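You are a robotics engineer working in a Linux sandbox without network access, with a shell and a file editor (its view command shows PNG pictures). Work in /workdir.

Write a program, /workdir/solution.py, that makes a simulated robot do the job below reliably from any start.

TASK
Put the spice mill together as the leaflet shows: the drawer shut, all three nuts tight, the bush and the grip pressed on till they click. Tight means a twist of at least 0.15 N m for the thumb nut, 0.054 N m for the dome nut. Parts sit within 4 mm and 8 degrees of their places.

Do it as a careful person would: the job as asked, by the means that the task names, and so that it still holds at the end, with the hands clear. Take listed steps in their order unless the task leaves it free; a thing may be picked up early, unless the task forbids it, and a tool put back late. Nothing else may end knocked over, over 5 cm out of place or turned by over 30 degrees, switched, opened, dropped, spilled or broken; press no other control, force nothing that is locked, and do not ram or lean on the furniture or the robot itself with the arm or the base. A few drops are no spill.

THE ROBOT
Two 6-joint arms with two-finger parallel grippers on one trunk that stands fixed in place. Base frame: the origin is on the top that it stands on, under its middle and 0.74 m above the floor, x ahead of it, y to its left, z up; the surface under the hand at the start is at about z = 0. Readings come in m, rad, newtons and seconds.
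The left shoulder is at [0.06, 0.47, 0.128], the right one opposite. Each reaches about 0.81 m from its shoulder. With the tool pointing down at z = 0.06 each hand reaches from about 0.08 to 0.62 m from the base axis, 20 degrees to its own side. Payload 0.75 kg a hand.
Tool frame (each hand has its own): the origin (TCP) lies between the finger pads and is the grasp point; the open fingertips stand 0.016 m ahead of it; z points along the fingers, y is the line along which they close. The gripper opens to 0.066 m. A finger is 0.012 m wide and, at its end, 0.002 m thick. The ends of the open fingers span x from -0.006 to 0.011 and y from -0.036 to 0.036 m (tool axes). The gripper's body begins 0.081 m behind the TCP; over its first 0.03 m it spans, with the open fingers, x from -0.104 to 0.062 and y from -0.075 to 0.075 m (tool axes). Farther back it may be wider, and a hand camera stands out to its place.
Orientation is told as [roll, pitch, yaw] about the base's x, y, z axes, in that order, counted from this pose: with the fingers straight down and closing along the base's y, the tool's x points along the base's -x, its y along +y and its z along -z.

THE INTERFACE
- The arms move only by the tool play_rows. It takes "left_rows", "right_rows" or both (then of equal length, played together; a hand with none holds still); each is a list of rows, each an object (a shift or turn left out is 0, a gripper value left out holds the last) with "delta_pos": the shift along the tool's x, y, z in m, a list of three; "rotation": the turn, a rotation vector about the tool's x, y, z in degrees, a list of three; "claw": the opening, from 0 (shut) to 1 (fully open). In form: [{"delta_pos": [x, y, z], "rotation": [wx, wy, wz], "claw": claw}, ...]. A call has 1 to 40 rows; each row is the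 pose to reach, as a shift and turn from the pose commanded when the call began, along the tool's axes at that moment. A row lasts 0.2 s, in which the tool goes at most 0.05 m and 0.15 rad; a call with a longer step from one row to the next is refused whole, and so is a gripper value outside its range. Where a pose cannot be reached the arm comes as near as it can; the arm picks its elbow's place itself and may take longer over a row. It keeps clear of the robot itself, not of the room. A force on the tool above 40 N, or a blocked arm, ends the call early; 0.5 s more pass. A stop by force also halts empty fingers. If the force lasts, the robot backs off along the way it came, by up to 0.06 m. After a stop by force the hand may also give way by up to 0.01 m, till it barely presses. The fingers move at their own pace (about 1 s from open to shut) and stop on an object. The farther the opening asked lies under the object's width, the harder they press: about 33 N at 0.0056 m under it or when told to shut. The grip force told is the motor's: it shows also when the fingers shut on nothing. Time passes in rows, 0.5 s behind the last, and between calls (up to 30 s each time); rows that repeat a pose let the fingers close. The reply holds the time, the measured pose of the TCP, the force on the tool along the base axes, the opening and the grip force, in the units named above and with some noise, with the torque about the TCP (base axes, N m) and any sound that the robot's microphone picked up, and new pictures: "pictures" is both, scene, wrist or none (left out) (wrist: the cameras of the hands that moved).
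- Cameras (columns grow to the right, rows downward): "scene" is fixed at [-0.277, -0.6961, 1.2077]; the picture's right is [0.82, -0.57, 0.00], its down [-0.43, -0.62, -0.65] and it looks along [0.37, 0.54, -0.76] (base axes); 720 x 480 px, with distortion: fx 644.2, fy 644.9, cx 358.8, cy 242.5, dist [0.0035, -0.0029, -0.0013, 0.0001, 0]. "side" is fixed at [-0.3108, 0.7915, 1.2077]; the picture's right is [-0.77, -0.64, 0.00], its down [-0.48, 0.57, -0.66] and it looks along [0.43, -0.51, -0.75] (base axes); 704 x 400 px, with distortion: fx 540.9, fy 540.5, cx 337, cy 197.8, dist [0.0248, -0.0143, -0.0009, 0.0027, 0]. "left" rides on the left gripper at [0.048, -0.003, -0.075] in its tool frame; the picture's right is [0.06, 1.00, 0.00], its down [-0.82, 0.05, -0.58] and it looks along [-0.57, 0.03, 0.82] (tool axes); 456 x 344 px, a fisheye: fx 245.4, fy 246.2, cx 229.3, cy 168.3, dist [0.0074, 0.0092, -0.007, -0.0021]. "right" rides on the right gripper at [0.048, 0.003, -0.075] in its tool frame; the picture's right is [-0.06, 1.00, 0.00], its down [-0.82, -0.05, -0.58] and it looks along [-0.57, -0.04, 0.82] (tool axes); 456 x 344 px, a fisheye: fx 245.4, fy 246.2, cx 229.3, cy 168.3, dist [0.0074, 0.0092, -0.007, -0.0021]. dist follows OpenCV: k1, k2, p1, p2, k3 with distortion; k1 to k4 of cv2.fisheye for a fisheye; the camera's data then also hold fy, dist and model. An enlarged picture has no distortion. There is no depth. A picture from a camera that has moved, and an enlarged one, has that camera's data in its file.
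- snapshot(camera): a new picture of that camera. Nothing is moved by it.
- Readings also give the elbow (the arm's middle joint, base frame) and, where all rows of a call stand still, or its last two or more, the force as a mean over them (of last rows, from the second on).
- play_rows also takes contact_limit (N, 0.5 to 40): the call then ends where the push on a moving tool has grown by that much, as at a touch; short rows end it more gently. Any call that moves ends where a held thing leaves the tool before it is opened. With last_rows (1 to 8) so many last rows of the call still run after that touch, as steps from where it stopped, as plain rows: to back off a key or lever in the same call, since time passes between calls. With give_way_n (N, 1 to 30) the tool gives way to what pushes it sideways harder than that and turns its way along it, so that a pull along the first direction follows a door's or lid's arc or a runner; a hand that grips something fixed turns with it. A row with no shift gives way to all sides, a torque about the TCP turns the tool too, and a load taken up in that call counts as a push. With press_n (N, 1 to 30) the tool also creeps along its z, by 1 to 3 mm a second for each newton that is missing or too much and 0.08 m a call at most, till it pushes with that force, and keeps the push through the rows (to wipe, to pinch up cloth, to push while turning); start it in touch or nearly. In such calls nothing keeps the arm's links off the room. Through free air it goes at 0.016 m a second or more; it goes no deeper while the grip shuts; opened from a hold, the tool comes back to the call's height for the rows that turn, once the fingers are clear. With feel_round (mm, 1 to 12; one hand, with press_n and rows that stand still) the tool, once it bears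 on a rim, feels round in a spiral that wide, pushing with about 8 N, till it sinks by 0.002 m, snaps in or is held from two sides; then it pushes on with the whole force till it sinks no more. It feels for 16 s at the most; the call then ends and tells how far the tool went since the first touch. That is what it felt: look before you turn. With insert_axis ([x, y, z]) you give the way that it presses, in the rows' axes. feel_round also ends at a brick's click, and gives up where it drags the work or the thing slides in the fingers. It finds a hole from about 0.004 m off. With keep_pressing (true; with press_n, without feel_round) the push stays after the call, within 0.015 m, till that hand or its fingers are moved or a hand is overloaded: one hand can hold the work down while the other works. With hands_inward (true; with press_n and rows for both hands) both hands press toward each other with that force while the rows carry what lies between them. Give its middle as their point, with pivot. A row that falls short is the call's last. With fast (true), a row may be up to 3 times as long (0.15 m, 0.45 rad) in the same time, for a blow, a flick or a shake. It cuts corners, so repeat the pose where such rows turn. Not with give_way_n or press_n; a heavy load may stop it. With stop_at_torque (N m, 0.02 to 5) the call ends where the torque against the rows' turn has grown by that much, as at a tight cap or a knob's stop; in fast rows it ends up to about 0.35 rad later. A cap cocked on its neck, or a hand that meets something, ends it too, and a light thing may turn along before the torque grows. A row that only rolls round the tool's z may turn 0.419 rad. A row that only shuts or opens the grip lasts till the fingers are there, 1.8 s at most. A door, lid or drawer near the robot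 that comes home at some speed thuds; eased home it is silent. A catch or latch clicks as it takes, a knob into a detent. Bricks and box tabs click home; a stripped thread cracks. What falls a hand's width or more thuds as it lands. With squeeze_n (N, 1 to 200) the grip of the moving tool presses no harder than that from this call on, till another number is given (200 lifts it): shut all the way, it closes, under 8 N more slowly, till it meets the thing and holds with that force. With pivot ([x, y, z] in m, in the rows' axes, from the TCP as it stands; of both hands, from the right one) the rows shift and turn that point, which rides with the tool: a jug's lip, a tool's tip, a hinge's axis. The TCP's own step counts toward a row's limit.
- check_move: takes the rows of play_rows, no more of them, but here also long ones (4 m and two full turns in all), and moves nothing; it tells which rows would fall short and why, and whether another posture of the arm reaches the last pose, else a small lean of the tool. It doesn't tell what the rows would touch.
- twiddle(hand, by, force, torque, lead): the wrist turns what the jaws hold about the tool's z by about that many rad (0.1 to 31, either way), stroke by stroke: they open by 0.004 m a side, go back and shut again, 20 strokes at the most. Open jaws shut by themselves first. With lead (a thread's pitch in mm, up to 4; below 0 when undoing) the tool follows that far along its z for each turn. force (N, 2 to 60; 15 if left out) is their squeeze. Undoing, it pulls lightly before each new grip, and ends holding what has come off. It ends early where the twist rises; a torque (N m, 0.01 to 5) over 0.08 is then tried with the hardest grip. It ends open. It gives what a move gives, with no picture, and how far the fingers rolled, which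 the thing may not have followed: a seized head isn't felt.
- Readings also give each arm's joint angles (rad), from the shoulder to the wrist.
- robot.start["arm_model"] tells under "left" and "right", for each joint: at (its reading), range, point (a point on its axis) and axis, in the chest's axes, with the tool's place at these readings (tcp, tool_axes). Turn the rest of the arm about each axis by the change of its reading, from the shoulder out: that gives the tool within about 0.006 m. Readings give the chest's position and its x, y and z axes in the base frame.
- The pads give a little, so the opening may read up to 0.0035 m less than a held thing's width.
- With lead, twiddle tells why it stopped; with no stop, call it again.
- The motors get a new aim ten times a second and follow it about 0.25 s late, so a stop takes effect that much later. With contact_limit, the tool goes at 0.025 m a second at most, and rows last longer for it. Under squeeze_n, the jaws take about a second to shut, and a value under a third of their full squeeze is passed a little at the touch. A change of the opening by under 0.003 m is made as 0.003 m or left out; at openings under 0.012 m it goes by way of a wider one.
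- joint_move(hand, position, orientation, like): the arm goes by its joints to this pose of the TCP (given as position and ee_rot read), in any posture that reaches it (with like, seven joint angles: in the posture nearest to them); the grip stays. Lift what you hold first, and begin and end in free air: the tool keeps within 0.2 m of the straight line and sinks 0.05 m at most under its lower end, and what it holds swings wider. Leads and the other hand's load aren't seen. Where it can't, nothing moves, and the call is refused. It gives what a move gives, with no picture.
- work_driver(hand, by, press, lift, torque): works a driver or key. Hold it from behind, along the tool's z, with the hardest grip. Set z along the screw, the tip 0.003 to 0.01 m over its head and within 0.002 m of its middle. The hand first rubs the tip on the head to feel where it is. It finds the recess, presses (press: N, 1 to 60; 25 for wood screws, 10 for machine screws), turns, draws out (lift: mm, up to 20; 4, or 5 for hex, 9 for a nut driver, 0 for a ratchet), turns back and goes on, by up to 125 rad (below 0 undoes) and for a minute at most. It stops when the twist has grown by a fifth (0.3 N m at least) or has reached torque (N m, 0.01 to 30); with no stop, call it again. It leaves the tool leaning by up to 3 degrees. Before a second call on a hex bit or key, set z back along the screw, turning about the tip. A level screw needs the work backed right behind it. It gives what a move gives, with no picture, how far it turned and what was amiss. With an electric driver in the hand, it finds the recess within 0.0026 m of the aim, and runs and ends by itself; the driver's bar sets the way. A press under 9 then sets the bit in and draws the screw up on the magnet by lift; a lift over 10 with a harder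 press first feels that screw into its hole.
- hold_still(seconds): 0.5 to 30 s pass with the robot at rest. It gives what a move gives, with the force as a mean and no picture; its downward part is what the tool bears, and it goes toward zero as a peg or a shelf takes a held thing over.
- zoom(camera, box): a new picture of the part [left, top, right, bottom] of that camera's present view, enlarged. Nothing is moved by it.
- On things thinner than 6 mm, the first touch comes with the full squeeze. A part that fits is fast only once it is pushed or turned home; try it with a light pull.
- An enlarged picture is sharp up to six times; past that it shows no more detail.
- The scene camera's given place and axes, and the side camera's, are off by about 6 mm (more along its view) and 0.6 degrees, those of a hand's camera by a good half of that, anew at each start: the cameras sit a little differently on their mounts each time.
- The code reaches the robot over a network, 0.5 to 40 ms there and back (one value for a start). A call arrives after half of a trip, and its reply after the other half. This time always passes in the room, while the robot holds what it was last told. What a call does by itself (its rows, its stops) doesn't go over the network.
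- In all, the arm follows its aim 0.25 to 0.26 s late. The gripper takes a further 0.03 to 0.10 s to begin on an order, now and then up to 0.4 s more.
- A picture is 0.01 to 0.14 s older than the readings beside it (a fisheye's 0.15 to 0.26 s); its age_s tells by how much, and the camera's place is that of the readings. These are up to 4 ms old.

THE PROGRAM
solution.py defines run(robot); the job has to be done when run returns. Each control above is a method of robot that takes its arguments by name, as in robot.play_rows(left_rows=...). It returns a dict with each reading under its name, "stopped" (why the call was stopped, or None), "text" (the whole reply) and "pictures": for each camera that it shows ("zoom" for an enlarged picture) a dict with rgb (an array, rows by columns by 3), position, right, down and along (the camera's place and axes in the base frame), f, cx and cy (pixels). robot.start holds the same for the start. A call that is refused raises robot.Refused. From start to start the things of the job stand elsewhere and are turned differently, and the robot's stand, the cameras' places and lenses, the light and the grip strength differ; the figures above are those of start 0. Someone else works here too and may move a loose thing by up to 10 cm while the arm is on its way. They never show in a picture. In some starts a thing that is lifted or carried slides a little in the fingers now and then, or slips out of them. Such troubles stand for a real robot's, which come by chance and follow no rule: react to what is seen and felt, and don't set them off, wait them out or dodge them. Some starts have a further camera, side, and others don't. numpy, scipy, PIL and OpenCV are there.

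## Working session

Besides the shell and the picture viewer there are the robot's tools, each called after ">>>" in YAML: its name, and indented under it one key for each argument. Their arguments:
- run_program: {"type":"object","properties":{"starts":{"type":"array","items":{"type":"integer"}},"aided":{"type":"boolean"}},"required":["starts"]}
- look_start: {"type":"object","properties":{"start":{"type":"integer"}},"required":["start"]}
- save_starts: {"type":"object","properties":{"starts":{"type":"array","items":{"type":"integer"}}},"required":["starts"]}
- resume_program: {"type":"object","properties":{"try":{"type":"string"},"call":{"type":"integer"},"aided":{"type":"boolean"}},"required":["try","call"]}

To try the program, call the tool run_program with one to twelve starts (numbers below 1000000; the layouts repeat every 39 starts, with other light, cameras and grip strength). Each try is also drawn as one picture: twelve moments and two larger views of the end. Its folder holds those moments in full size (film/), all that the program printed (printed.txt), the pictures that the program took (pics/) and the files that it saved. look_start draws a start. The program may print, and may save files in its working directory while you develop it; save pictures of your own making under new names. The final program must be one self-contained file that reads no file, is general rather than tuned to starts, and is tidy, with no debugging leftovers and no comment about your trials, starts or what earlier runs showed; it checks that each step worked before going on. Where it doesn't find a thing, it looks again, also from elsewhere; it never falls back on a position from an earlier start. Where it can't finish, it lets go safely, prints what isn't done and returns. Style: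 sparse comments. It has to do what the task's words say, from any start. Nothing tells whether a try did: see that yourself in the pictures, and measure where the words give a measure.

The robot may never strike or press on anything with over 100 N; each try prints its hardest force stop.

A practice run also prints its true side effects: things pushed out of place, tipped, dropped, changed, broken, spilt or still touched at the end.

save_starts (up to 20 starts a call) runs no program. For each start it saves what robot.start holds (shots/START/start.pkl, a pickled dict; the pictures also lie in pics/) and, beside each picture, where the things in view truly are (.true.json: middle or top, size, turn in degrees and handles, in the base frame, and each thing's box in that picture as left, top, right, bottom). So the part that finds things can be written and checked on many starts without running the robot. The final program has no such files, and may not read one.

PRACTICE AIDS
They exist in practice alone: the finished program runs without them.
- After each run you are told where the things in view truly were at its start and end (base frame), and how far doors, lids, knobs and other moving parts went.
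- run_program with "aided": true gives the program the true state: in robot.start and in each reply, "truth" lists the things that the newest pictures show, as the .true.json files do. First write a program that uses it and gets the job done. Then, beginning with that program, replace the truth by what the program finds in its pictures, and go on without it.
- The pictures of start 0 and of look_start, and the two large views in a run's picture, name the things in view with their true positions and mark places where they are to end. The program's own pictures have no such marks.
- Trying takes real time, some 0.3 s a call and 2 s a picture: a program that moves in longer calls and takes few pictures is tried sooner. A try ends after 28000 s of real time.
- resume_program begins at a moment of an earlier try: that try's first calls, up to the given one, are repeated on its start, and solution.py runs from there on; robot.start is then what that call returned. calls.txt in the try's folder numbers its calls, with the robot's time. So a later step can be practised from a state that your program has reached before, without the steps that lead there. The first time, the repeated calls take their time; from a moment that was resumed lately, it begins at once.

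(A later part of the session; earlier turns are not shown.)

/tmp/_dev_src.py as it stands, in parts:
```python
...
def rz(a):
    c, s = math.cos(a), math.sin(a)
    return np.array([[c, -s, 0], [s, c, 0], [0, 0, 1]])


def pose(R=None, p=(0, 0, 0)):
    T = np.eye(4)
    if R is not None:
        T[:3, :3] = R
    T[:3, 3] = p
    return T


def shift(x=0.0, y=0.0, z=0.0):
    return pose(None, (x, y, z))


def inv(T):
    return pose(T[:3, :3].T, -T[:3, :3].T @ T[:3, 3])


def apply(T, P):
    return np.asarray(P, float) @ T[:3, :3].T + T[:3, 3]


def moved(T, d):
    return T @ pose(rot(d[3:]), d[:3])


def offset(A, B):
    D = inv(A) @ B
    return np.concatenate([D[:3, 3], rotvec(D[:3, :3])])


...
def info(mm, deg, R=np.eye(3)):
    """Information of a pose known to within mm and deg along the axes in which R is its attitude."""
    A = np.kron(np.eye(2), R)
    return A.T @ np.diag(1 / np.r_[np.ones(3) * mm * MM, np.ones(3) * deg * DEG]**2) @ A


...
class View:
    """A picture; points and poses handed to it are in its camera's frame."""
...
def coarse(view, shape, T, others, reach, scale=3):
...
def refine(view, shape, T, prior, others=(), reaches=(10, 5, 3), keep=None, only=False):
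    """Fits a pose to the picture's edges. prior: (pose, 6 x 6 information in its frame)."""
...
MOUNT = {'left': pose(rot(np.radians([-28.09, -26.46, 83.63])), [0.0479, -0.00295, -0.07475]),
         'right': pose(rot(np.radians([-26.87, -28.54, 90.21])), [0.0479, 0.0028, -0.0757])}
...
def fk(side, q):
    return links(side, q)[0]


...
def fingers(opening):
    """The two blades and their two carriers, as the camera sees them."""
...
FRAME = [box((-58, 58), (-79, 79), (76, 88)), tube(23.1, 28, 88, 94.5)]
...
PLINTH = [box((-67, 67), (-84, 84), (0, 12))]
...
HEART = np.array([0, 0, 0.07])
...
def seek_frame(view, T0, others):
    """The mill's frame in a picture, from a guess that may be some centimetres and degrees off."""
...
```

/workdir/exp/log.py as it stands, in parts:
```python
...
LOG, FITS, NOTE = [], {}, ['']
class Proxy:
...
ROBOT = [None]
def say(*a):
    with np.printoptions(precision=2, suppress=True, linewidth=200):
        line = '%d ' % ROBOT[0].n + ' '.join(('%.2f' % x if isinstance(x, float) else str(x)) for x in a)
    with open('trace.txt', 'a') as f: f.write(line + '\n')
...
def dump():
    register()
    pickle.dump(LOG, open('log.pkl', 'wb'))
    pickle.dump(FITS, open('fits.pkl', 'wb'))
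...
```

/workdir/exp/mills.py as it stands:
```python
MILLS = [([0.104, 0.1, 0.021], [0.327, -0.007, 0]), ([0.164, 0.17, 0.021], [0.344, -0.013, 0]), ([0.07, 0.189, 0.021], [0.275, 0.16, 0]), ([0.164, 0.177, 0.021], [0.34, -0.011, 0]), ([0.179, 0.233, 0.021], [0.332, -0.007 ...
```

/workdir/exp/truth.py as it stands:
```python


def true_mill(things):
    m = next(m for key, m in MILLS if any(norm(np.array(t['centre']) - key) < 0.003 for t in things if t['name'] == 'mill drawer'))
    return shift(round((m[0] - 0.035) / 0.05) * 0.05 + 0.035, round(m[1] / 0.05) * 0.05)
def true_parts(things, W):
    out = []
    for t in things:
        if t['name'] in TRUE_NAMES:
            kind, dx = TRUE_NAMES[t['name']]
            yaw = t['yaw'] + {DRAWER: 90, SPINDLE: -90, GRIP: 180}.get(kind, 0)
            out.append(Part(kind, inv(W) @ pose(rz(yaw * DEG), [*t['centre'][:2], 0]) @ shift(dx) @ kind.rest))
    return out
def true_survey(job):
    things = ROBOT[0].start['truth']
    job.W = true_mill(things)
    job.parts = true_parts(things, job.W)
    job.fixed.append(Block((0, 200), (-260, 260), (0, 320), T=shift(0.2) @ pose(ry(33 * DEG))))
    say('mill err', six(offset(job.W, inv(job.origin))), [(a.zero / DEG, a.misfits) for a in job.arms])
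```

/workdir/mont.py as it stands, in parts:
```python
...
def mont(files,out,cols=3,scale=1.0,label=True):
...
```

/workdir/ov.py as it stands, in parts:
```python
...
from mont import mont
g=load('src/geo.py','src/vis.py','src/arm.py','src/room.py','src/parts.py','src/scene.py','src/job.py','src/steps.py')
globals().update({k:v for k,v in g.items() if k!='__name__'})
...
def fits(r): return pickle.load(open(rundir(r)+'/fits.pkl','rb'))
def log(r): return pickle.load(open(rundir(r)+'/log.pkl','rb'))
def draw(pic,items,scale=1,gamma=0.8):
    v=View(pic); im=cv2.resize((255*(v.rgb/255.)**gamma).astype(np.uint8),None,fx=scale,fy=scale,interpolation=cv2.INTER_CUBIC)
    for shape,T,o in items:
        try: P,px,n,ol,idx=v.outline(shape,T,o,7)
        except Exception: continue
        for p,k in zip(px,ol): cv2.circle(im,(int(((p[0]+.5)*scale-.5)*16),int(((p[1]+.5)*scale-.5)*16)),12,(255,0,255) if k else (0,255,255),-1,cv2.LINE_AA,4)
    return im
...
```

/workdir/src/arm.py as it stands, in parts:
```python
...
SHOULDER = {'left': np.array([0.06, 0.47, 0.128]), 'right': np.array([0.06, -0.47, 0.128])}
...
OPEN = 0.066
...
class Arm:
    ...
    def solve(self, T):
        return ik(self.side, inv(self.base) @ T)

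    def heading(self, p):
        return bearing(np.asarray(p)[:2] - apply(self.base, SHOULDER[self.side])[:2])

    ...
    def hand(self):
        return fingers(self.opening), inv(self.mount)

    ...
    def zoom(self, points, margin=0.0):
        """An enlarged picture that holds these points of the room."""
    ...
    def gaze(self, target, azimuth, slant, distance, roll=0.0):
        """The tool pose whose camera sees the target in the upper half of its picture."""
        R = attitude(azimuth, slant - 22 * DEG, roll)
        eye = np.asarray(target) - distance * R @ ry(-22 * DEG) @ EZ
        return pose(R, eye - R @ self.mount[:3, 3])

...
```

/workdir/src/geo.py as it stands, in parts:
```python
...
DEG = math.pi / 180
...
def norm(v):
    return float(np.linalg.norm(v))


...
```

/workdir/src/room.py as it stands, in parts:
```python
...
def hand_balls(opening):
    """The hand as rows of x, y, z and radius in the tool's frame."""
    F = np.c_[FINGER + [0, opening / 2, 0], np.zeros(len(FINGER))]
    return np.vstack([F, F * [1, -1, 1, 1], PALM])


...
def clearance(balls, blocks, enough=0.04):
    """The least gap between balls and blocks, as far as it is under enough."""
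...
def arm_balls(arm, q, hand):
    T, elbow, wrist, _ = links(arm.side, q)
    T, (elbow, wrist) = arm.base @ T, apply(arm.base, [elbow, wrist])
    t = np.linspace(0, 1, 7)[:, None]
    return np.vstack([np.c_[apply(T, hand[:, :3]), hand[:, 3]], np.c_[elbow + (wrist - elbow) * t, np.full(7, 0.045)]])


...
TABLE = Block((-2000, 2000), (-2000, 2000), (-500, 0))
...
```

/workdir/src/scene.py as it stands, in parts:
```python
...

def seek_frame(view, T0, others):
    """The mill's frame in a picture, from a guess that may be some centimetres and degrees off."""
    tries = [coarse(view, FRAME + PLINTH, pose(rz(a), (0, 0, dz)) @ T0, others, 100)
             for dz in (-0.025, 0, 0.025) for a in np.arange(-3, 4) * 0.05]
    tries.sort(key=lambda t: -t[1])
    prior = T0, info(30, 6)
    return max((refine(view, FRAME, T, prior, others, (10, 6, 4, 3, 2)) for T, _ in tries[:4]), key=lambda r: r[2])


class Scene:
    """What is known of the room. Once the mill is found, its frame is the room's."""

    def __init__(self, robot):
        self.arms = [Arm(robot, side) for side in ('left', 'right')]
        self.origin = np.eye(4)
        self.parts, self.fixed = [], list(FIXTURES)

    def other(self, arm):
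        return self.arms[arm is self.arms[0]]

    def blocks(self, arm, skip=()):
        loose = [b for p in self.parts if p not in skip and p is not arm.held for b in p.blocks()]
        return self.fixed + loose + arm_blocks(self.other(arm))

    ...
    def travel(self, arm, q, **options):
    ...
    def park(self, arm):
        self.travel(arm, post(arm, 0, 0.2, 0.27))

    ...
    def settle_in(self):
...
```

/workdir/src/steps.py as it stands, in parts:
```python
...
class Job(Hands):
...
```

```bash
cd /workdir && cat > t18.py <<'E'
from ov import *
rng=np.random.default_rng(0)
cases=[]
for r in ('011_start2','011_start35'):
    F=fits(r)
    for k,f in F.items():
        if len(f[1])==len(FRAME) and k[0]<20 and f[5] is not None and f[4]<0.5: cases.append((r,k[0],f))
def seek2(view,T0,others):
    shape=FRAME+PLINTH
    tries=[coarse(view,shape,pose(rz(a),(0,0,dz))@T0,others,100) for dz in (-0.025,0,0.025) for a in np.arange(-2,3)*0.06]
    T,score=max(tries,key=lambda t:t[1])
    for size,scale in ((1,3),(1,3),(0.5,2),(0.5,2)):
        C=shift(*apply(T,HEART))
        moves=[np.zeros(6)]+[s*size*d for d in np.diag([0,0,0.015,0.07,0.07,0.035])[2:] for s in (1,-1)]
        T,score=max((coarse(view,shape,moved(C,d)@inv(C)@T,others,16,scale) for d in moves),key=lambda t:t[1])
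    return refine(view,FRAME,T,(T0,info(30,6)),others,(8,6,4,3,2))
ims=[]
for r,n,f in cases:
    v=View(f[0]); t=time.time()
    T0=f[5][0]
    a=seek_frame(v,T0,f[3]); t1=time.time(); b=seek2(v,T0,f[3])
    print(r,n,'%.2f %.2f %.2f'%(f[4],a[2],b[2]),'%.1f %.1f'%(t1-t,time.time()-t1),offset(T0,b[0])*[1e3,1e3,1e3,57,57,57])
    if a[2]<0.25: ims+=[draw(f[0],[(FRAME,T0,f[3])],0.8),draw(f[0],[(FRAME,b[0],f[3])],0.8)]
mont(ims,'v/a.png',4,1,False)
E
python3 t18.py
```

```text
011_start2 8 0.30 0.30 0.30 0.6 0.7 [  2.85 -32.9   -0.86   1.25  -1.87  -3.71]
011_start2 12 0.34 0.34 0.34 0.7 0.9 [ 2.36  1.1  -0.98  1.17 -1.98 -0.04]
011_start2 15 0.44 0.44 0.44 0.6 0.8 [ 4.66 -1.46  5.83 -1.37 -0.68  0.3 ]
011_start2 18 0.30 0.30 0.30 0.6 0.9 [ 0.58  0.76 -0.16  0.19 -0.38 -0.16]
011_start35 8 0.17 0.17 0.40 0.6 0.8 [ -4.71 -36.31   0.06   0.39  -0.89   1.3 ]
011_start35 10 0.13 0.13 0.18 0.5 0.7 [-28.74  68.2   -4.99   5.01   3.15   0.68]
011_start35 16 0.17 0.17 0.40 0.6 0.8 [ -6.23 -46.87   0.57   0.45  -0.85   0.87]
011_start35 18 0.12 0.12 0.14 0.6 0.7 [23.6  74.2  -6.34  1.48  0.49  0.22]
```

View /workdir/v/a.png

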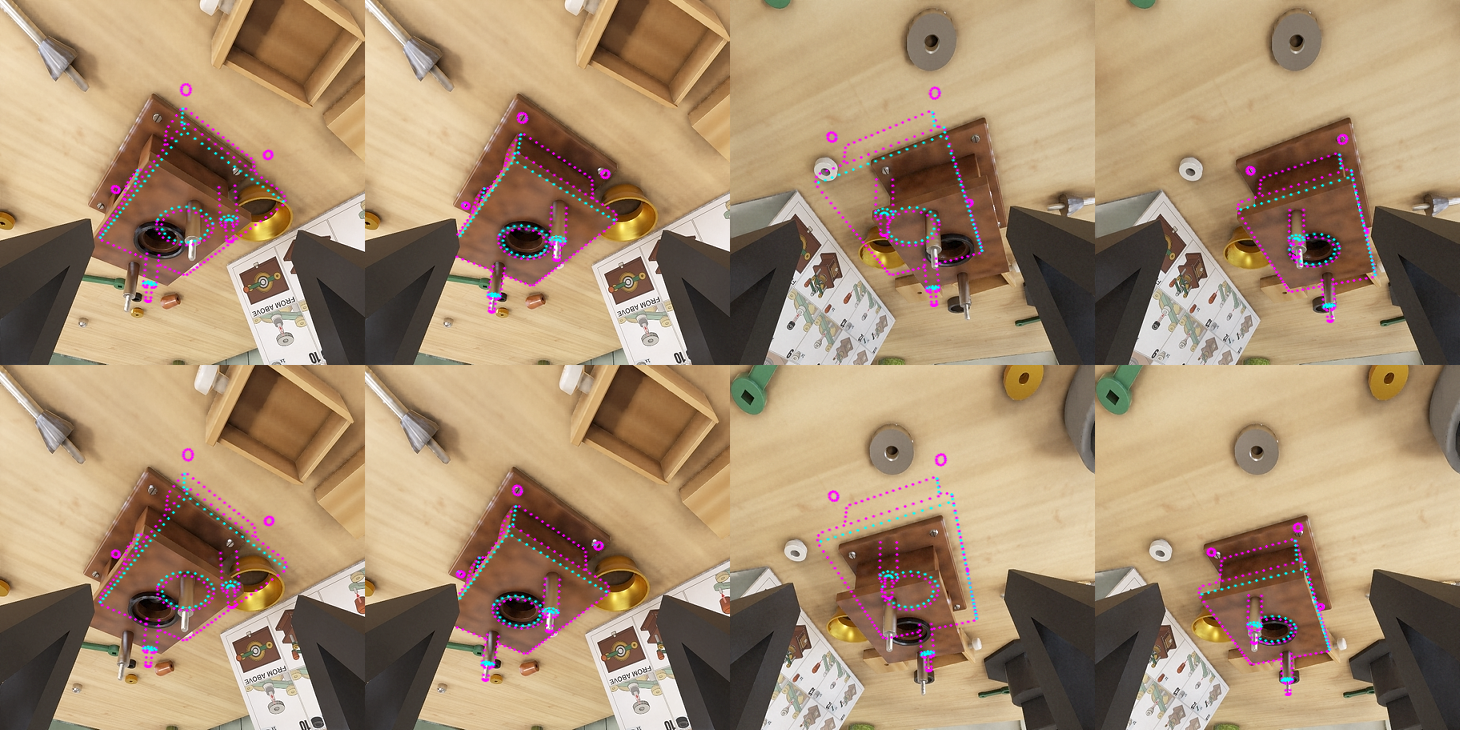

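```bash
cd /workdir && python3 - <<'E'
import re
s=open('src/scene.py').read()
a=s.index('def seek_frame'); b=s.index('class Scene')
s=s[:a]+'''def seek_frame(view, T0, others):
    """The mill's frame in a picture, from a guess that may be some centimetres and degrees off."""
    shape, up = FRAME + PLINTH, T0[:3, 2]
    for reach in (140, 50):
        tries = [coarse(view, shape, pose(rz(a), (0, 0, dz)) @ T0, others, reach)
                 for dz in (-0.025, 0, 0.025) for a in np.arange(-2, 3) * 0.06]
        T = max(tries, key=lambda t: t[1])[0]
        seen, guessed = apply(T, HEART), apply(T0, HEART)
        T0 = shift(*seen * (guessed @ up) / (seen @ up) - guessed) @ T0
    for size, scale in ((1, 3), (1, 3), (0.5, 2), (0.5, 2)):
        C = shift(*apply(T, HEART))
        moves = [np.zeros(6)] + [s * size * d for d in np.diag([0, 0, 0.015, 0.07, 0.07, 0.035])[2:] for s in (1, -1)]
        T = max((coarse(view, shape, moved(C, d) @ inv(C) @ T, others, 16, scale) for d in moves), key=lambda t: t[1])[0]
    return refine(view, FRAME, T, (T0, info(30, 6)), others, (8, 6, 4, 3, 2))


'''+s[b:]
open('src/scene.py','w').write(s)
E
cat > t18.py <<'E'
from ov import *
rng=np.random.default_rng(0)
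cases=[]
for r in ('011_start2','011_start35'):
    F=fits(r)
    for k,f in F.items():
        if len(f[1])==len(FRAME) and k[0]<20 and f[5] is not None and f[4]<0.5: cases.append((r,k[0],f))
for r,n,f in cases:
    v=View(f[0]); t=time.time()
    a=seek_frame(v,f[5][0],f[3]); print(r,n,'%.2f %.2f'%(f[4],a[2]),'%.1f'%(time.time()-t),offset(f[5][0],a[0])*[1e3,1e3,1e3,57,57,57])
exec(open('exp/mills.py').read())
for st in (2,3,11,13,19,20,27,35):
    m=MILLS[st][1]; W=shift(round((m[0]-0.035)/0.05)*0.05+0.035,round(m[1]/0.05)*0.05); out=[]
    for l in log('010_start%d'%st):
        if l['tag']=='mill':
            v=View(l['pic']); C=fk(l['side'],l['read'])@MOUNT[l['side']]
            out.append(seek_frame(v,inv(C)@shift(*rng.uniform(-0.05,0.05,2))@W,[(fingers(0.066),inv(MOUNT[l['side']]))])[2])
    print(st,np.array(out))
E
python3 t18.py
```

```text
011_start2 8 0.30 0.30 1.0 [  2.96 -33.04  -0.96   1.22  -1.89  -3.72]
011_start2 12 0.34 0.34 1.0 [ 2.36  1.1  -0.98  1.17 -1.98 -0.04]
011_start2 15 0.44 0.44 0.9 [ 4.66 -1.46  5.83 -1.37 -0.68  0.3 ]
011_start2 18 0.30 0.30 1.0 [ 0.58  0.75 -0.16  0.19 -0.38 -0.16]
011_start35 8 0.17 0.41 1.0 [ -4.68 -36.36   0.02   0.38  -0.9    1.3 ]
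011_start35 10 0.13 0.32 0.9 [-26.7   60.18  -4.05  -0.86   2.06   0.84]
011_start35 16 0.17 0.40 1.0 [ -6.2  -46.94   0.53   0.43  -0.85   0.86]
011_start35 18 0.12 0.34 0.9 [23.3  79.14 -7.57 -1.16  1.89  1.02]
2 [0.32 0.43 0.28 0.42 0.37 0.32 0.4  0.32]
3 [0.38 0.46 0.34 0.34 0.42 0.27 0.24 0.32 0.28 0.31]
11 [0.36 0.48 0.32 0.34 0.41 0.33 0.28 0.4  0.29 0.39]
13 [0.37 0.41 0.3  0.33 0.37 0.3  0.25 0.39 0.27 0.38]
19 [0.35 0.41 0.31 0.34 0.39 0.34 0.28 0.4  0.31 0.41]
20 [0.29 0.38 0.29 0.29 0.37 0.33 0.31 0.35 0.29]
27 [0.38 0.34 0.29 0.35 0.4  0.37]
35 [0.39 0.47 0.34 0.39 0.32 0.3  0.35 0.31]
```

```bash
cd /workdir && cat t12.py | head -90; cat > exp/e10.py <<'E'


def run(robot):
    ROBOT[0] = robot = Proxy(robot)
    try:
        job = Job(robot); job.settle_in(); true_survey(job)
        for arm in job.arms:
            job.park(job.other(arm))
            for i, p in enumerate(job.parts):
                if min(job.arms, key=lambda a: norm(apply(a.base, SHOULDER[a.side]) - p.middle)) is not arm: continue
                for swing, slant, dist in ((0, 30, 0.16), (-55, 50, 0.17), (55, 50, 0.17), (0, 68, 0.2), (0, 8, 0.17)):
                    dist += p.kind.radius * (p.kind.radius > 0.04)
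                    q = arm.solve(arm.gaze(p.middle, arm.heading(p.middle) + swing * DEG, slant * DEG, dist))
                    if q is None or clearance(arm_balls(arm, q, hand_balls(OPEN)), job.blocks(arm) + [TABLE]) < 0.015: continue
                    job.travel(arm, q)
                    v = arm.zoom(apply(p.T, p.kind.points), 0.008)
                    LOG.append(dict(tag='part', i=i, name=p.kind.name, T=p.T, cam=arm.camera, pic=v.pic, hand=arm.hand(), side=arm.side))
    except Exception:
        say(traceback.format_exc()[-900:])
    dump()
E
./build.sh src/geo.py src/vis.py src/arm.py src/room.py src/parts.py src/scene.py src/job.py src/steps.py exp/log.py exp/mills.py exp/truth.py exp/e10.py
```

```text
from t11 import *
from scipy.spatial import cKDTree
def ring(d): return [Lathe([(d['ri0'],0),(d['ro'],0),(d['ro'],d['h']),(d['ri'],d['h'])])]
def bush(d): return [Lathe([(d['ri'],0),(d['rf'],0),(d['rf'],d['hf']),(d['ro'],d['hf']),(d['ro'],d['h']),(d['ri'],d['h'])])]
def spacer(d): return [Lathe([(d['ri'],0),(d['ro'],0),(d['ro'],d['h']),(d['rc'],d['h']),(d['ri'],d['h']-1.2)])]
def dome(d): return [Lathe([(0,0),(d['ro'],0),(d['ro'],d['h1']),(d['r2'],d['h1']),(d['r2'],d['h2']),(d['r3'],d['h3']),(0,d['h'])],soft=(4,5))]
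def grip(d): return [Lathe([(d['ri'],0),(d['r0'],0),(d['r1'],d['h1']),(d['r2'],d['h2']),(d['r3'],d['h']),(0,d['h']),(0,15),(d['ri'],15)],soft=(2,3))]
def hopper(d): return [Lathe([(d['ri'],0),(d['rn'],0),(d['rn'],d['hn']),(d['ro'],d['h']),(d['rt'],d['h']),(d['ri'],d['hi'])])]
def bridge(d): return [tube(d['rc'],d['rm'],0,d['hm'])]+[s for g in (1,-1) for s in (tube(d['rh'],d['re'],0,d['h'],(g*d['x'],0,0)),box((g*(d['rm']-2),g*(d['x']-d['re']+2.5)),(-d['w'],d['w']),(0,d['h'])))]
def crank(d):
    a=d['a']
    return [Lathe([(a*1.42,0),(d['rm'],0),(d['rm'],d['hm']),(a*1.42,d['hm'])],soft=(0,3)),box((d['rm']-2,d['x']-d['re']+2.5),(-d['w'],d['w']),(0,d['h'])),
      Lathe([(0,0),(d['re'],0),(d['re'],d['h']),(d['rp'],d['h']),(d['rp'],d['hp']-1),(d['rp']-1,d['hp']),(0,d['hp'])],(d['x'],0,0),soft=(4,))]
def spindle(d): return [Lathe([(0,0),(d['rp']-1,0),(d['rp'],1),(d['rp'],d['z1']),(d['rc'],d['z1']),(d['rc2'],d['z2']),(d['rs'],d['z2']),(d['rs'],d['z3']),(d['rq'],d['z3']),(d['rq'],d['z4']),(d['rt'],d['z4']),(d['rt'],d['L']-1),(d['rt']-1,d['L']),(0,d['L'])],soft=(2,9,11))]
def drawer(d):
    L,w,h,t,w2=d['L'],d['w'],d['h'],d['t'],d['w2']
    s=[box((-d['f'],0),(-d['fw'],d['fw']),(0,d['fh'])),box((L-t,L),(-w2,w2),(0,h)),box((0,L),(-w2,w2),(0,3))]
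    s+=[box((0,d['L1']),(g*(w-t),g*w),(0,h)) for g in (1,-1)]
    s+=[Hull([(x,g*(y-k),z) for x,y in ((d['L1'],w),(L,w2)) for k in (0,t) for z in (0,h)]) for g in (1,-1)]
    s.append(Lathe([(0,0),(d['kr'],0),(d['kr'],d['k1']),(d['kR'],d['k1']),(d['kR'],d['k2']),(0,d['k2'])],(-d['f'],0,d['kz']),ry(-90*DEG)))
    return s
def block(d): return [box((-d['w'],d['w']),(-d['w'],d['w']),(0,d['h']))]
lie=lambda tilt,mid,z: shift(0,0,z)@pose(ry(tilt*DEG))@shift(0,0,-mid)
M={'grinding ring':(ring,dict(ri0=16,ri=16,ro=22,h=19),np.eye(4),1),
'nylon bush':(bush,dict(ri=5.2,rf=7.5,hf=8,ro=12,h=17),np.eye(4),1),
'thumb nut':(bush,dict(ri=3.3,rf=7,hf=4,ro=13,h=14),np.eye(4),1),
'spacer':(spacer,dict(ri=5,rc=6.2,ro=9.5,h=11),np.eye(4),1),
'notched collar':(spacer,dict(ri=5,rc=6.2,ro=19,h=9),np.eye(4),1),
'dome nut':(dome,dict(ro=10.5,h1=12,r2=8.5,h2=14,r3=6,h3=17.5,h=19),np.eye(4),1),
'crank grip':(grip,dict(ri=3,r0=10,r1=12.5,h1=15,r2=14,h2=27,r3=11,h=34),lie(85,.017,.013),24),
'brass hopper':(hopper,dict(ri=22.5,rn=25,hn=14,ro=39.5,rt=37,hi=14,h=35),np.eye(4),1),
'mill bridge':(bridge,dict(rc=8,rm=13.5,hm=11,rh=3.6,re=11,h=9,x=62,w=7),np.eye(4),24),
'mill crank':(crank,dict(a=3.7,rm=12,hm=11,x=80,re=10,w=6,h=8,rp=3,hp=24),shift(-0.039),48),
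'grinding spindle':(spindle,dict(rp=3.5,z1=20,rc=14.5,rc2=7,z2=41,rs=4.5,z3=117,rq=3.7,z4=128,rt=3,L=137),lie(96,.0685,.0105),48),
'mill drawer':(drawer,dict(L=84,L1=70,w=28,w2=26,h=38,t=4,f=8,fw=32,fh=42,kr=5,k1=11,kR=10,k2=22,kz=22),shift(-0.027),36),
'spindle block':(block,dict(w=35,h=22),np.eye(4),24)}
def gather():
    V={n:[] for n in M}
    for st in STARTS:
        x,(W,Z,MM_),_,_=solve(st,sq=0.1)
        L=pickle.load(open(f'runs/010_start{st}/log.pkl','rb'))
        for l in L:
            if l['tag']=='part':
                k=l['side']=='right'
                V[l['thing']['name']].append(dict(pic=l['pic'],cam=fk(l['side'],l['read']+Z[k])@MM_[k],mount=MM_[k],thing=l['thing'],st=st,W=W))
    pickle.dump(V,open('v/partviews.pkl','wb'))
def place(e,name,d=None):
    make,d0,rest,ny=M[name];sh=make(d or d0);v=View(e['pic']);C=inv(e['cam'])
    oth=[(fingers(0.066),inv(e['mount'])),(mill(D),C@e['W'])];c=[]
    for a in np.arange(ny)*2*math.pi/ny:
        T0=C@pose(rz(a),[*e['thing']['centre'][:2],0])@rest
        try: T,s=coarse(v,sh,T0,oth,30,3)
        except Exception: continue
        c.append((s,T,T0))
    if not c: return None
    c.sort(key=lambda b:-b[0]);best=[]
    for s,T,T0 in c[:3]:
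        T=pose(T0[:3,:3],T[:3,3]);R=(e['cam']@T0)[:3,:3]
        pr=(T0,info(np.array([10,10,0.3]),np.array([0.3,0.3,10]) if name not in('crank grip','grinding spindle') else np.array([2,2,10]),R))
        try: best.append((*refine(v,sh,T,pr,oth,(10,6,4,3)),pr))
        except Exception: pass
    if not best: return None
    T,H,s,pr=max(best,key=lambda r:r[2])
    return dict(v=v,T=T,s=s,pr=pr,oth=oth,e=e)
def bundle(F,make,D,free,it=6,wide=8):
    D=dict(D)
    for k in range(it):
        S=np.zeros((len(free),len(free)));b=np.zeros(len(free));shape=make(D);alt=[make({**D,n:D[n]+0.002}) for n in free]
        for f in F:
            v,o=f['v'],f['oth']
            f['T'],H,f['s']=refine(v,shape,f['T'],f['pr'],o,(6,3) if k<it-2 else (3,2));T=f['T']
            P,px,n,ol,idx=v.outline(shape,T,o)
            off,g=v.peaks(px,n,wide if k<it-2 else 3)
            sig=wide*0.3 if k<it-2 else 1.0
            w=g/(g+0.04)*(g>0.012)/(1+(off/sig)**2)**2
            p=w.argmax(1)[:,None]; r=np.take_along_axis(off,p,1)[:,0]; w=np.take_along_axis(w,p,1)[:,0]/4
            X=apply(T,P)
            G=np.stack([((v.pixels(X+1e-5*e)-px)*n).sum(1) for e in T[:3,:3].T],1)/1e-5
            J=np.c_[G,np.cross(P,G)];K=np.zeros((len(P),len(free)))
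            for j,a in enumerate(alt):
                P2,px2,_,_,_=v.outline(a,T,o)
                d,ii=cKDTree(P2).query(P)
                K[:,j]=np.where(d<2e-5,((px2[ii]-px)*n).sum(1)/0.002,0)
            A=(J.T*w)@J+f['pr'][1]; B=(J.T*w)@K; gj=J.T@(w*r)-f['pr'][1]@offset(f['pr'][0],T)
            S+=(K.T*w)@K-B.T@np.linalg.solve(A,B); b+=K.T@(w*r)-B.T@np.linalg.solve(A,gj)
        d=np.linalg.solve(S+np.eye(len(free))*1,b)
        for j,name in enumerate(free): D[name]+=d[j]
    return D,np.sqrt(np.diag(np.linalg.inv(S+np.eye(len(free))*0.01)))
def crop(f,sh,size=250):
    v=f['v'];px=v.outline(sh,f['T'],f['oth'])[1];c=(px.max(0)+px.min(0))/2;h=np.ptp(px,axis=0).max()/2+8;k=size/2/h
```

>>> run_program:
  starts: [0,19,35]
  aided: true

```text
start 0: the program ran to its end; ended at 210 s after 143 calls; force stops 0; side effects: none; picture: runs/016_start0/film.png
truly, at the start (base frame, m): mill drawer middle [0.104, 0.1, 0.021], turned -91.0 degrees; grinding spindle middle [0.306, 0.481, 0.01], turned 40.0 degrees; grinding ring middle [0.201, -0.002, 0.01], turned -79.0 degrees; brass hopper middle [0.101, 0.286, 0.018], turned -2.0 degrees; mill bridge middle [0.378, 0.332, 0.006], turned 153.0 degrees; spacer middle [0.274, -0.114, 0.006], turned -139.0 degrees; notched collar middle [0.211, -0.126, 0.005], turned 119.0 degrees; mill crank middle [0.392, -0.149, 0.012], turned 67.0 degrees; thumb nut middle [0.44, -0.027, 0.007], turned 46.0 degrees; thumb nut middle [0.44, -0.36, 0.007], turned -18.0 degrees; nylon bush middle [0.197, -0.062, 0.009], turned 127.0 degrees; dome nut middle [0.237, -0.208, 0.01], turned -45.0 degrees; crank grip middle [0.329, -0.413, 0.013], turned -1.0 degrees; spindle block middle [0.445, 0.2, 0.011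], turned -90.0 degrees; split peas jar middle [0.715, 0.65, 0.09], turned -85.0 degrees
truly, at the end (base frame, m): mill drawer middle [0.104, 0.1, 0.021], turned -91.0 degrees; grinding spindle middle [0.306, 0.481, 0.01], turned 40.0 degrees; grinding ring middle [0.201, -0.002, 0.01], turned -79.0 degrees; brass hopper middle [0.101, 0.286, 0.018], turned -2.0 degrees; mill bridge middle [0.378, 0.332, 0.006], turned 153.0 degrees; spacer middle [0.274, -0.114, 0.006], turned -139.0 degrees; notched collar middle [0.211, -0.126, 0.005], turned 119.0 degrees; mill crank middle [0.392, -0.149, 0.012], turned 67.0 degrees; thumb nut middle [0.44, -0.027, 0.007], turned 46.0 degrees; thumb nut middle [0.44, -0.36, 0.007], turned -18.0 degrees; nylon bush middle [0.197, -0.062, 0.009], turned 127.0 degrees; dome nut middle [0.237, -0.208, 0.01], turned -45.0 degrees; crank grip middle [0.329, -0.413, 0.013], turned -1.0 degrees; spindle block middle [0.445, 0.2, 0.011], turned -90.0 degrees; oregano jar middle [0.725, -0.56, 0.046], turned -76.0 degrees

start 19: the program ran to its end; ended at 191 s after 135 calls; force stops 0; side effects: none; picture: runs/016_start19/film.png
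truly, at the start (base frame, m): mill drawer middle [0.117, 0.174, 0.021], turned 114.0 degrees; grinding spindle middle [0.244, 0.067, 0.01], turned 103.0 degrees; grinding ring middle [0.238, 0.244, 0.01], turned -83.0 degrees; brass hopper middle [0.371, 0.375, 0.018], turned -164.0 degrees; mill bridge middle [0.172, 0.377, 0.006], turned -92.0 degrees; spacer middle [0.111, 0.055, 0.006], turned -106.0 degrees; notched collar middle [0.139, -0.088, 0.005], turned -92.0 degrees; mill crank middle [0.449, 0.003, 0.012], turned 141.0 degrees; thumb nut middle [0.369, 0.07, 0.007], turned -151.0 degrees; thumb nut middle [0.323, -0.39, 0.007], turned -104.0 degrees; nylon bush middle [0.035, -0.229, 0.009], turned 62.0 degrees; dome nut middle [0.394, -0.318, 0.01], turned 162.0 degrees; crank grip middle [0.391, -0.174, 0.013], turned 95.0 degrees; spindle block middle [0.395, 0.15, 0.011], turned -90.0 degrees; leaflet middle [0.627, 0.006, 0.133], turned -93.0 degrees
truly, at the end (base frame, m): mill drawer middle [0.117, 0.174, 0.021], turned 114.0 degrees; grinding spindle middle [0.244, 0.067, 0.01], turned 103.0 degrees; grinding ring middle [0.238, 0.244, 0.01], turned -83.0 degrees; brass hopper middle [0.371, 0.375, 0.018], turned -164.0 degrees; mill bridge middle [0.172, 0.377, 0.006], turned -92.0 degrees; spacer middle [0.111, 0.055, 0.006], turned -106.0 degrees; notched collar middle [0.139, -0.088, 0.005], turned -92.0 degrees; mill crank middle [0.449, 0.003, 0.012], turned 141.0 degrees; thumb nut middle [0.369, 0.07, 0.007], turned -151.0 degrees; thumb nut middle [0.323, -0.39, 0.007], turned -104.0 degrees; nylon bush middle [0.035, -0.229, 0.009], turned 62.0 degrees; dome nut middle [0.394, -0.318, 0.01], turned 162.0 degrees; crank grip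 middle [0.391, -0.174, 0.013], turned 95.0 degrees; leaflet middle [0.627, 0.006, 0.133], turned -93.0 degrees; spindle block middle [0.395, 0.15, 0.011], turned -90.0 degrees

start 35: the program ran to its end; ended at 211 s after 143 calls; force stops 0; side effects: none; picture: runs/016_start35/film.png
truly, at the start (base frame, m): mill drawer middle [0.216, 0.336, 0.021], turned -79.0 degrees; grinding spindle middle [0.052, 0.226, 0.01], turned -103.0 degrees; grinding ring middle [0.296, 0.453, 0.01], turned -26.0 degrees; brass hopper middle [0.342, 0.198, 0.018], turned -180.0 degrees; mill bridge middle [0.126, 0.606, 0.006], turned -165.0 degrees; spacer middle [0.333, -0.121, 0.006], turned 78.0 degrees; notched collar middle [0.196, -0.017, 0.005], turned -142.0 degrees; mill crank middle [0.25, -0.109, 0.012], turned -157.0 degrees; thumb nut middle [0.084, -0.037, 0.007], turned 41.0 degrees; thumb nut middle [0.364, -0.177, 0.007], turned 149.0 degrees; nylon bush middle [0.344, 0.05, 0.009], turned -5.0 degrees; dome nut middle [0.29, -0.306, 0.01], turned -165.0 degrees; crank grip middle [0.386, -0.08, 0.013], turned 64.0 degrees; leaflet middle [0.525, 0.265, 0.133], turned -98.0 degrees; spindle block middle [0.345, 0.35, 0.011], turned -90.0 degrees; cumin jar middle [0.615, -0.52, 0.046], turned -58.0 degrees
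truly, at the end (base frame, m): mill drawer middle [0.216, 0.336, 0.021], turned -79.0 degrees; grinding spindle middle [0.052, 0.226, 0.01], turned -103.0 degrees; grinding ring middle [0.296, 0.453, 0.01], turned -26.0 degrees; brass hopper middle [0.349, 0.257, 0.018], turned -179.0 degrees; mill bridge middle [0.126, 0.606, 0.006], turned -165.0 degrees; spacer middle [0.333, -0.121, 0.006], turned 78.0 degrees; notched collar middle [0.196, -0.017, 0.005], turned -142.0 degrees; mill crank middle [0.25, -0.109, 0.012], turned -157.0 degrees; thumb nut middle [0.084, -0.037, 0.007], turned 41.0 degrees; thumb nut middle [0.364, -0.177, 0.007], turned 149.0 degrees; nylon bush middle [0.344, 0.05, 0.009], turned -5.0 degrees; dome nut middle [0.29, -0.306, 0.01], turned -165.0 degrees; crank grip middle [0.386, -0.08, 0.013], turned 64.0 degrees; spindle block middle [0.345, 0.35, 0.011], turned -90.0 degrees; leaflet middle [0.525, 0.265, 0.133], turned -98.0 degrees; oregano jar middle [0.625, -0.41, 0.046], turned -76.0 degrees
```

```bash
cd /workdir && cat runs/016_*/trace.txt; python3 - <<'E'
from ov import *
ims=[]
L=[l for r in ('016_start0','016_start19') for l in log(r) if l['tag']=='part']
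for name in ('spindle','ring','hopper','bridge','thumb nut','bush'):
    ls=[l for l in L if l['name']==name]
    ims+= [cv2.resize(l['pic']['rgb'][::-1,::-1].copy(),(330,330),interpolation=cv2.INTER_AREA) for l in (ls[:2]+ls[-1:])]
mont(ims,'v/a.png',6,1,False)
ims=[]
for name in ('spacer','collar','crank','dome nut','grip','drawer'):
    ls=[l for l in L if l['name']==name]
    ims+= [cv2.resize(l['pic']['rgb'][::-1,::-1].copy(),(330,330),interpolation=cv2.INTER_AREA) for l in (ls[:2]+ls[-1:])]
mont(ims,'v/b.png',6,1,False)
E
```

```text
41 mill err [-13.97   2.05   0.     0.     0.    -5.16] [(array([ 0.  , -0.05, -0.02, -1.29, -1.63,  5.86]), array([1.38, 0.64, 1.96, 1.22, 2.25, 1.18])), (array([ 0.  ,  0.04, -0.14,  0.26,  1.44,  0.36]), array([1.21, 0.82, 1.03, 2.15, 1.29, 1.36]))]
41 mill err [ 3.74 -8.14  0.    0.    0.    0.55] [(array([ 0.  ,  0.13,  0.14, -2.66,  3.04, -2.12]), array([0.63, 1.56, 1.87, 3.21, 0.83, 1.76])), (array([ 0.  ,  0.02, -0.14,  1.11, -1.  ,  0.39]), array([0.55, 0.8 , 0.47, 1.05, 3.12, 1.5 ]))]
41 mill err [10.21  3.43  0.    0.    0.    1.3 ] [(array([ 0.  , -0.05, -0.06,  1.3 ,  0.17, -1.26]), array([1.98, 1.05, 0.77, 2.83, 3.09, 1.55])), (array([ 0.  ,  0.09, -0.02, -2.29, -1.84,  1.77]), array([2.12, 1.21, 0.97, 1.67, 1.22, 2.28]))]
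```

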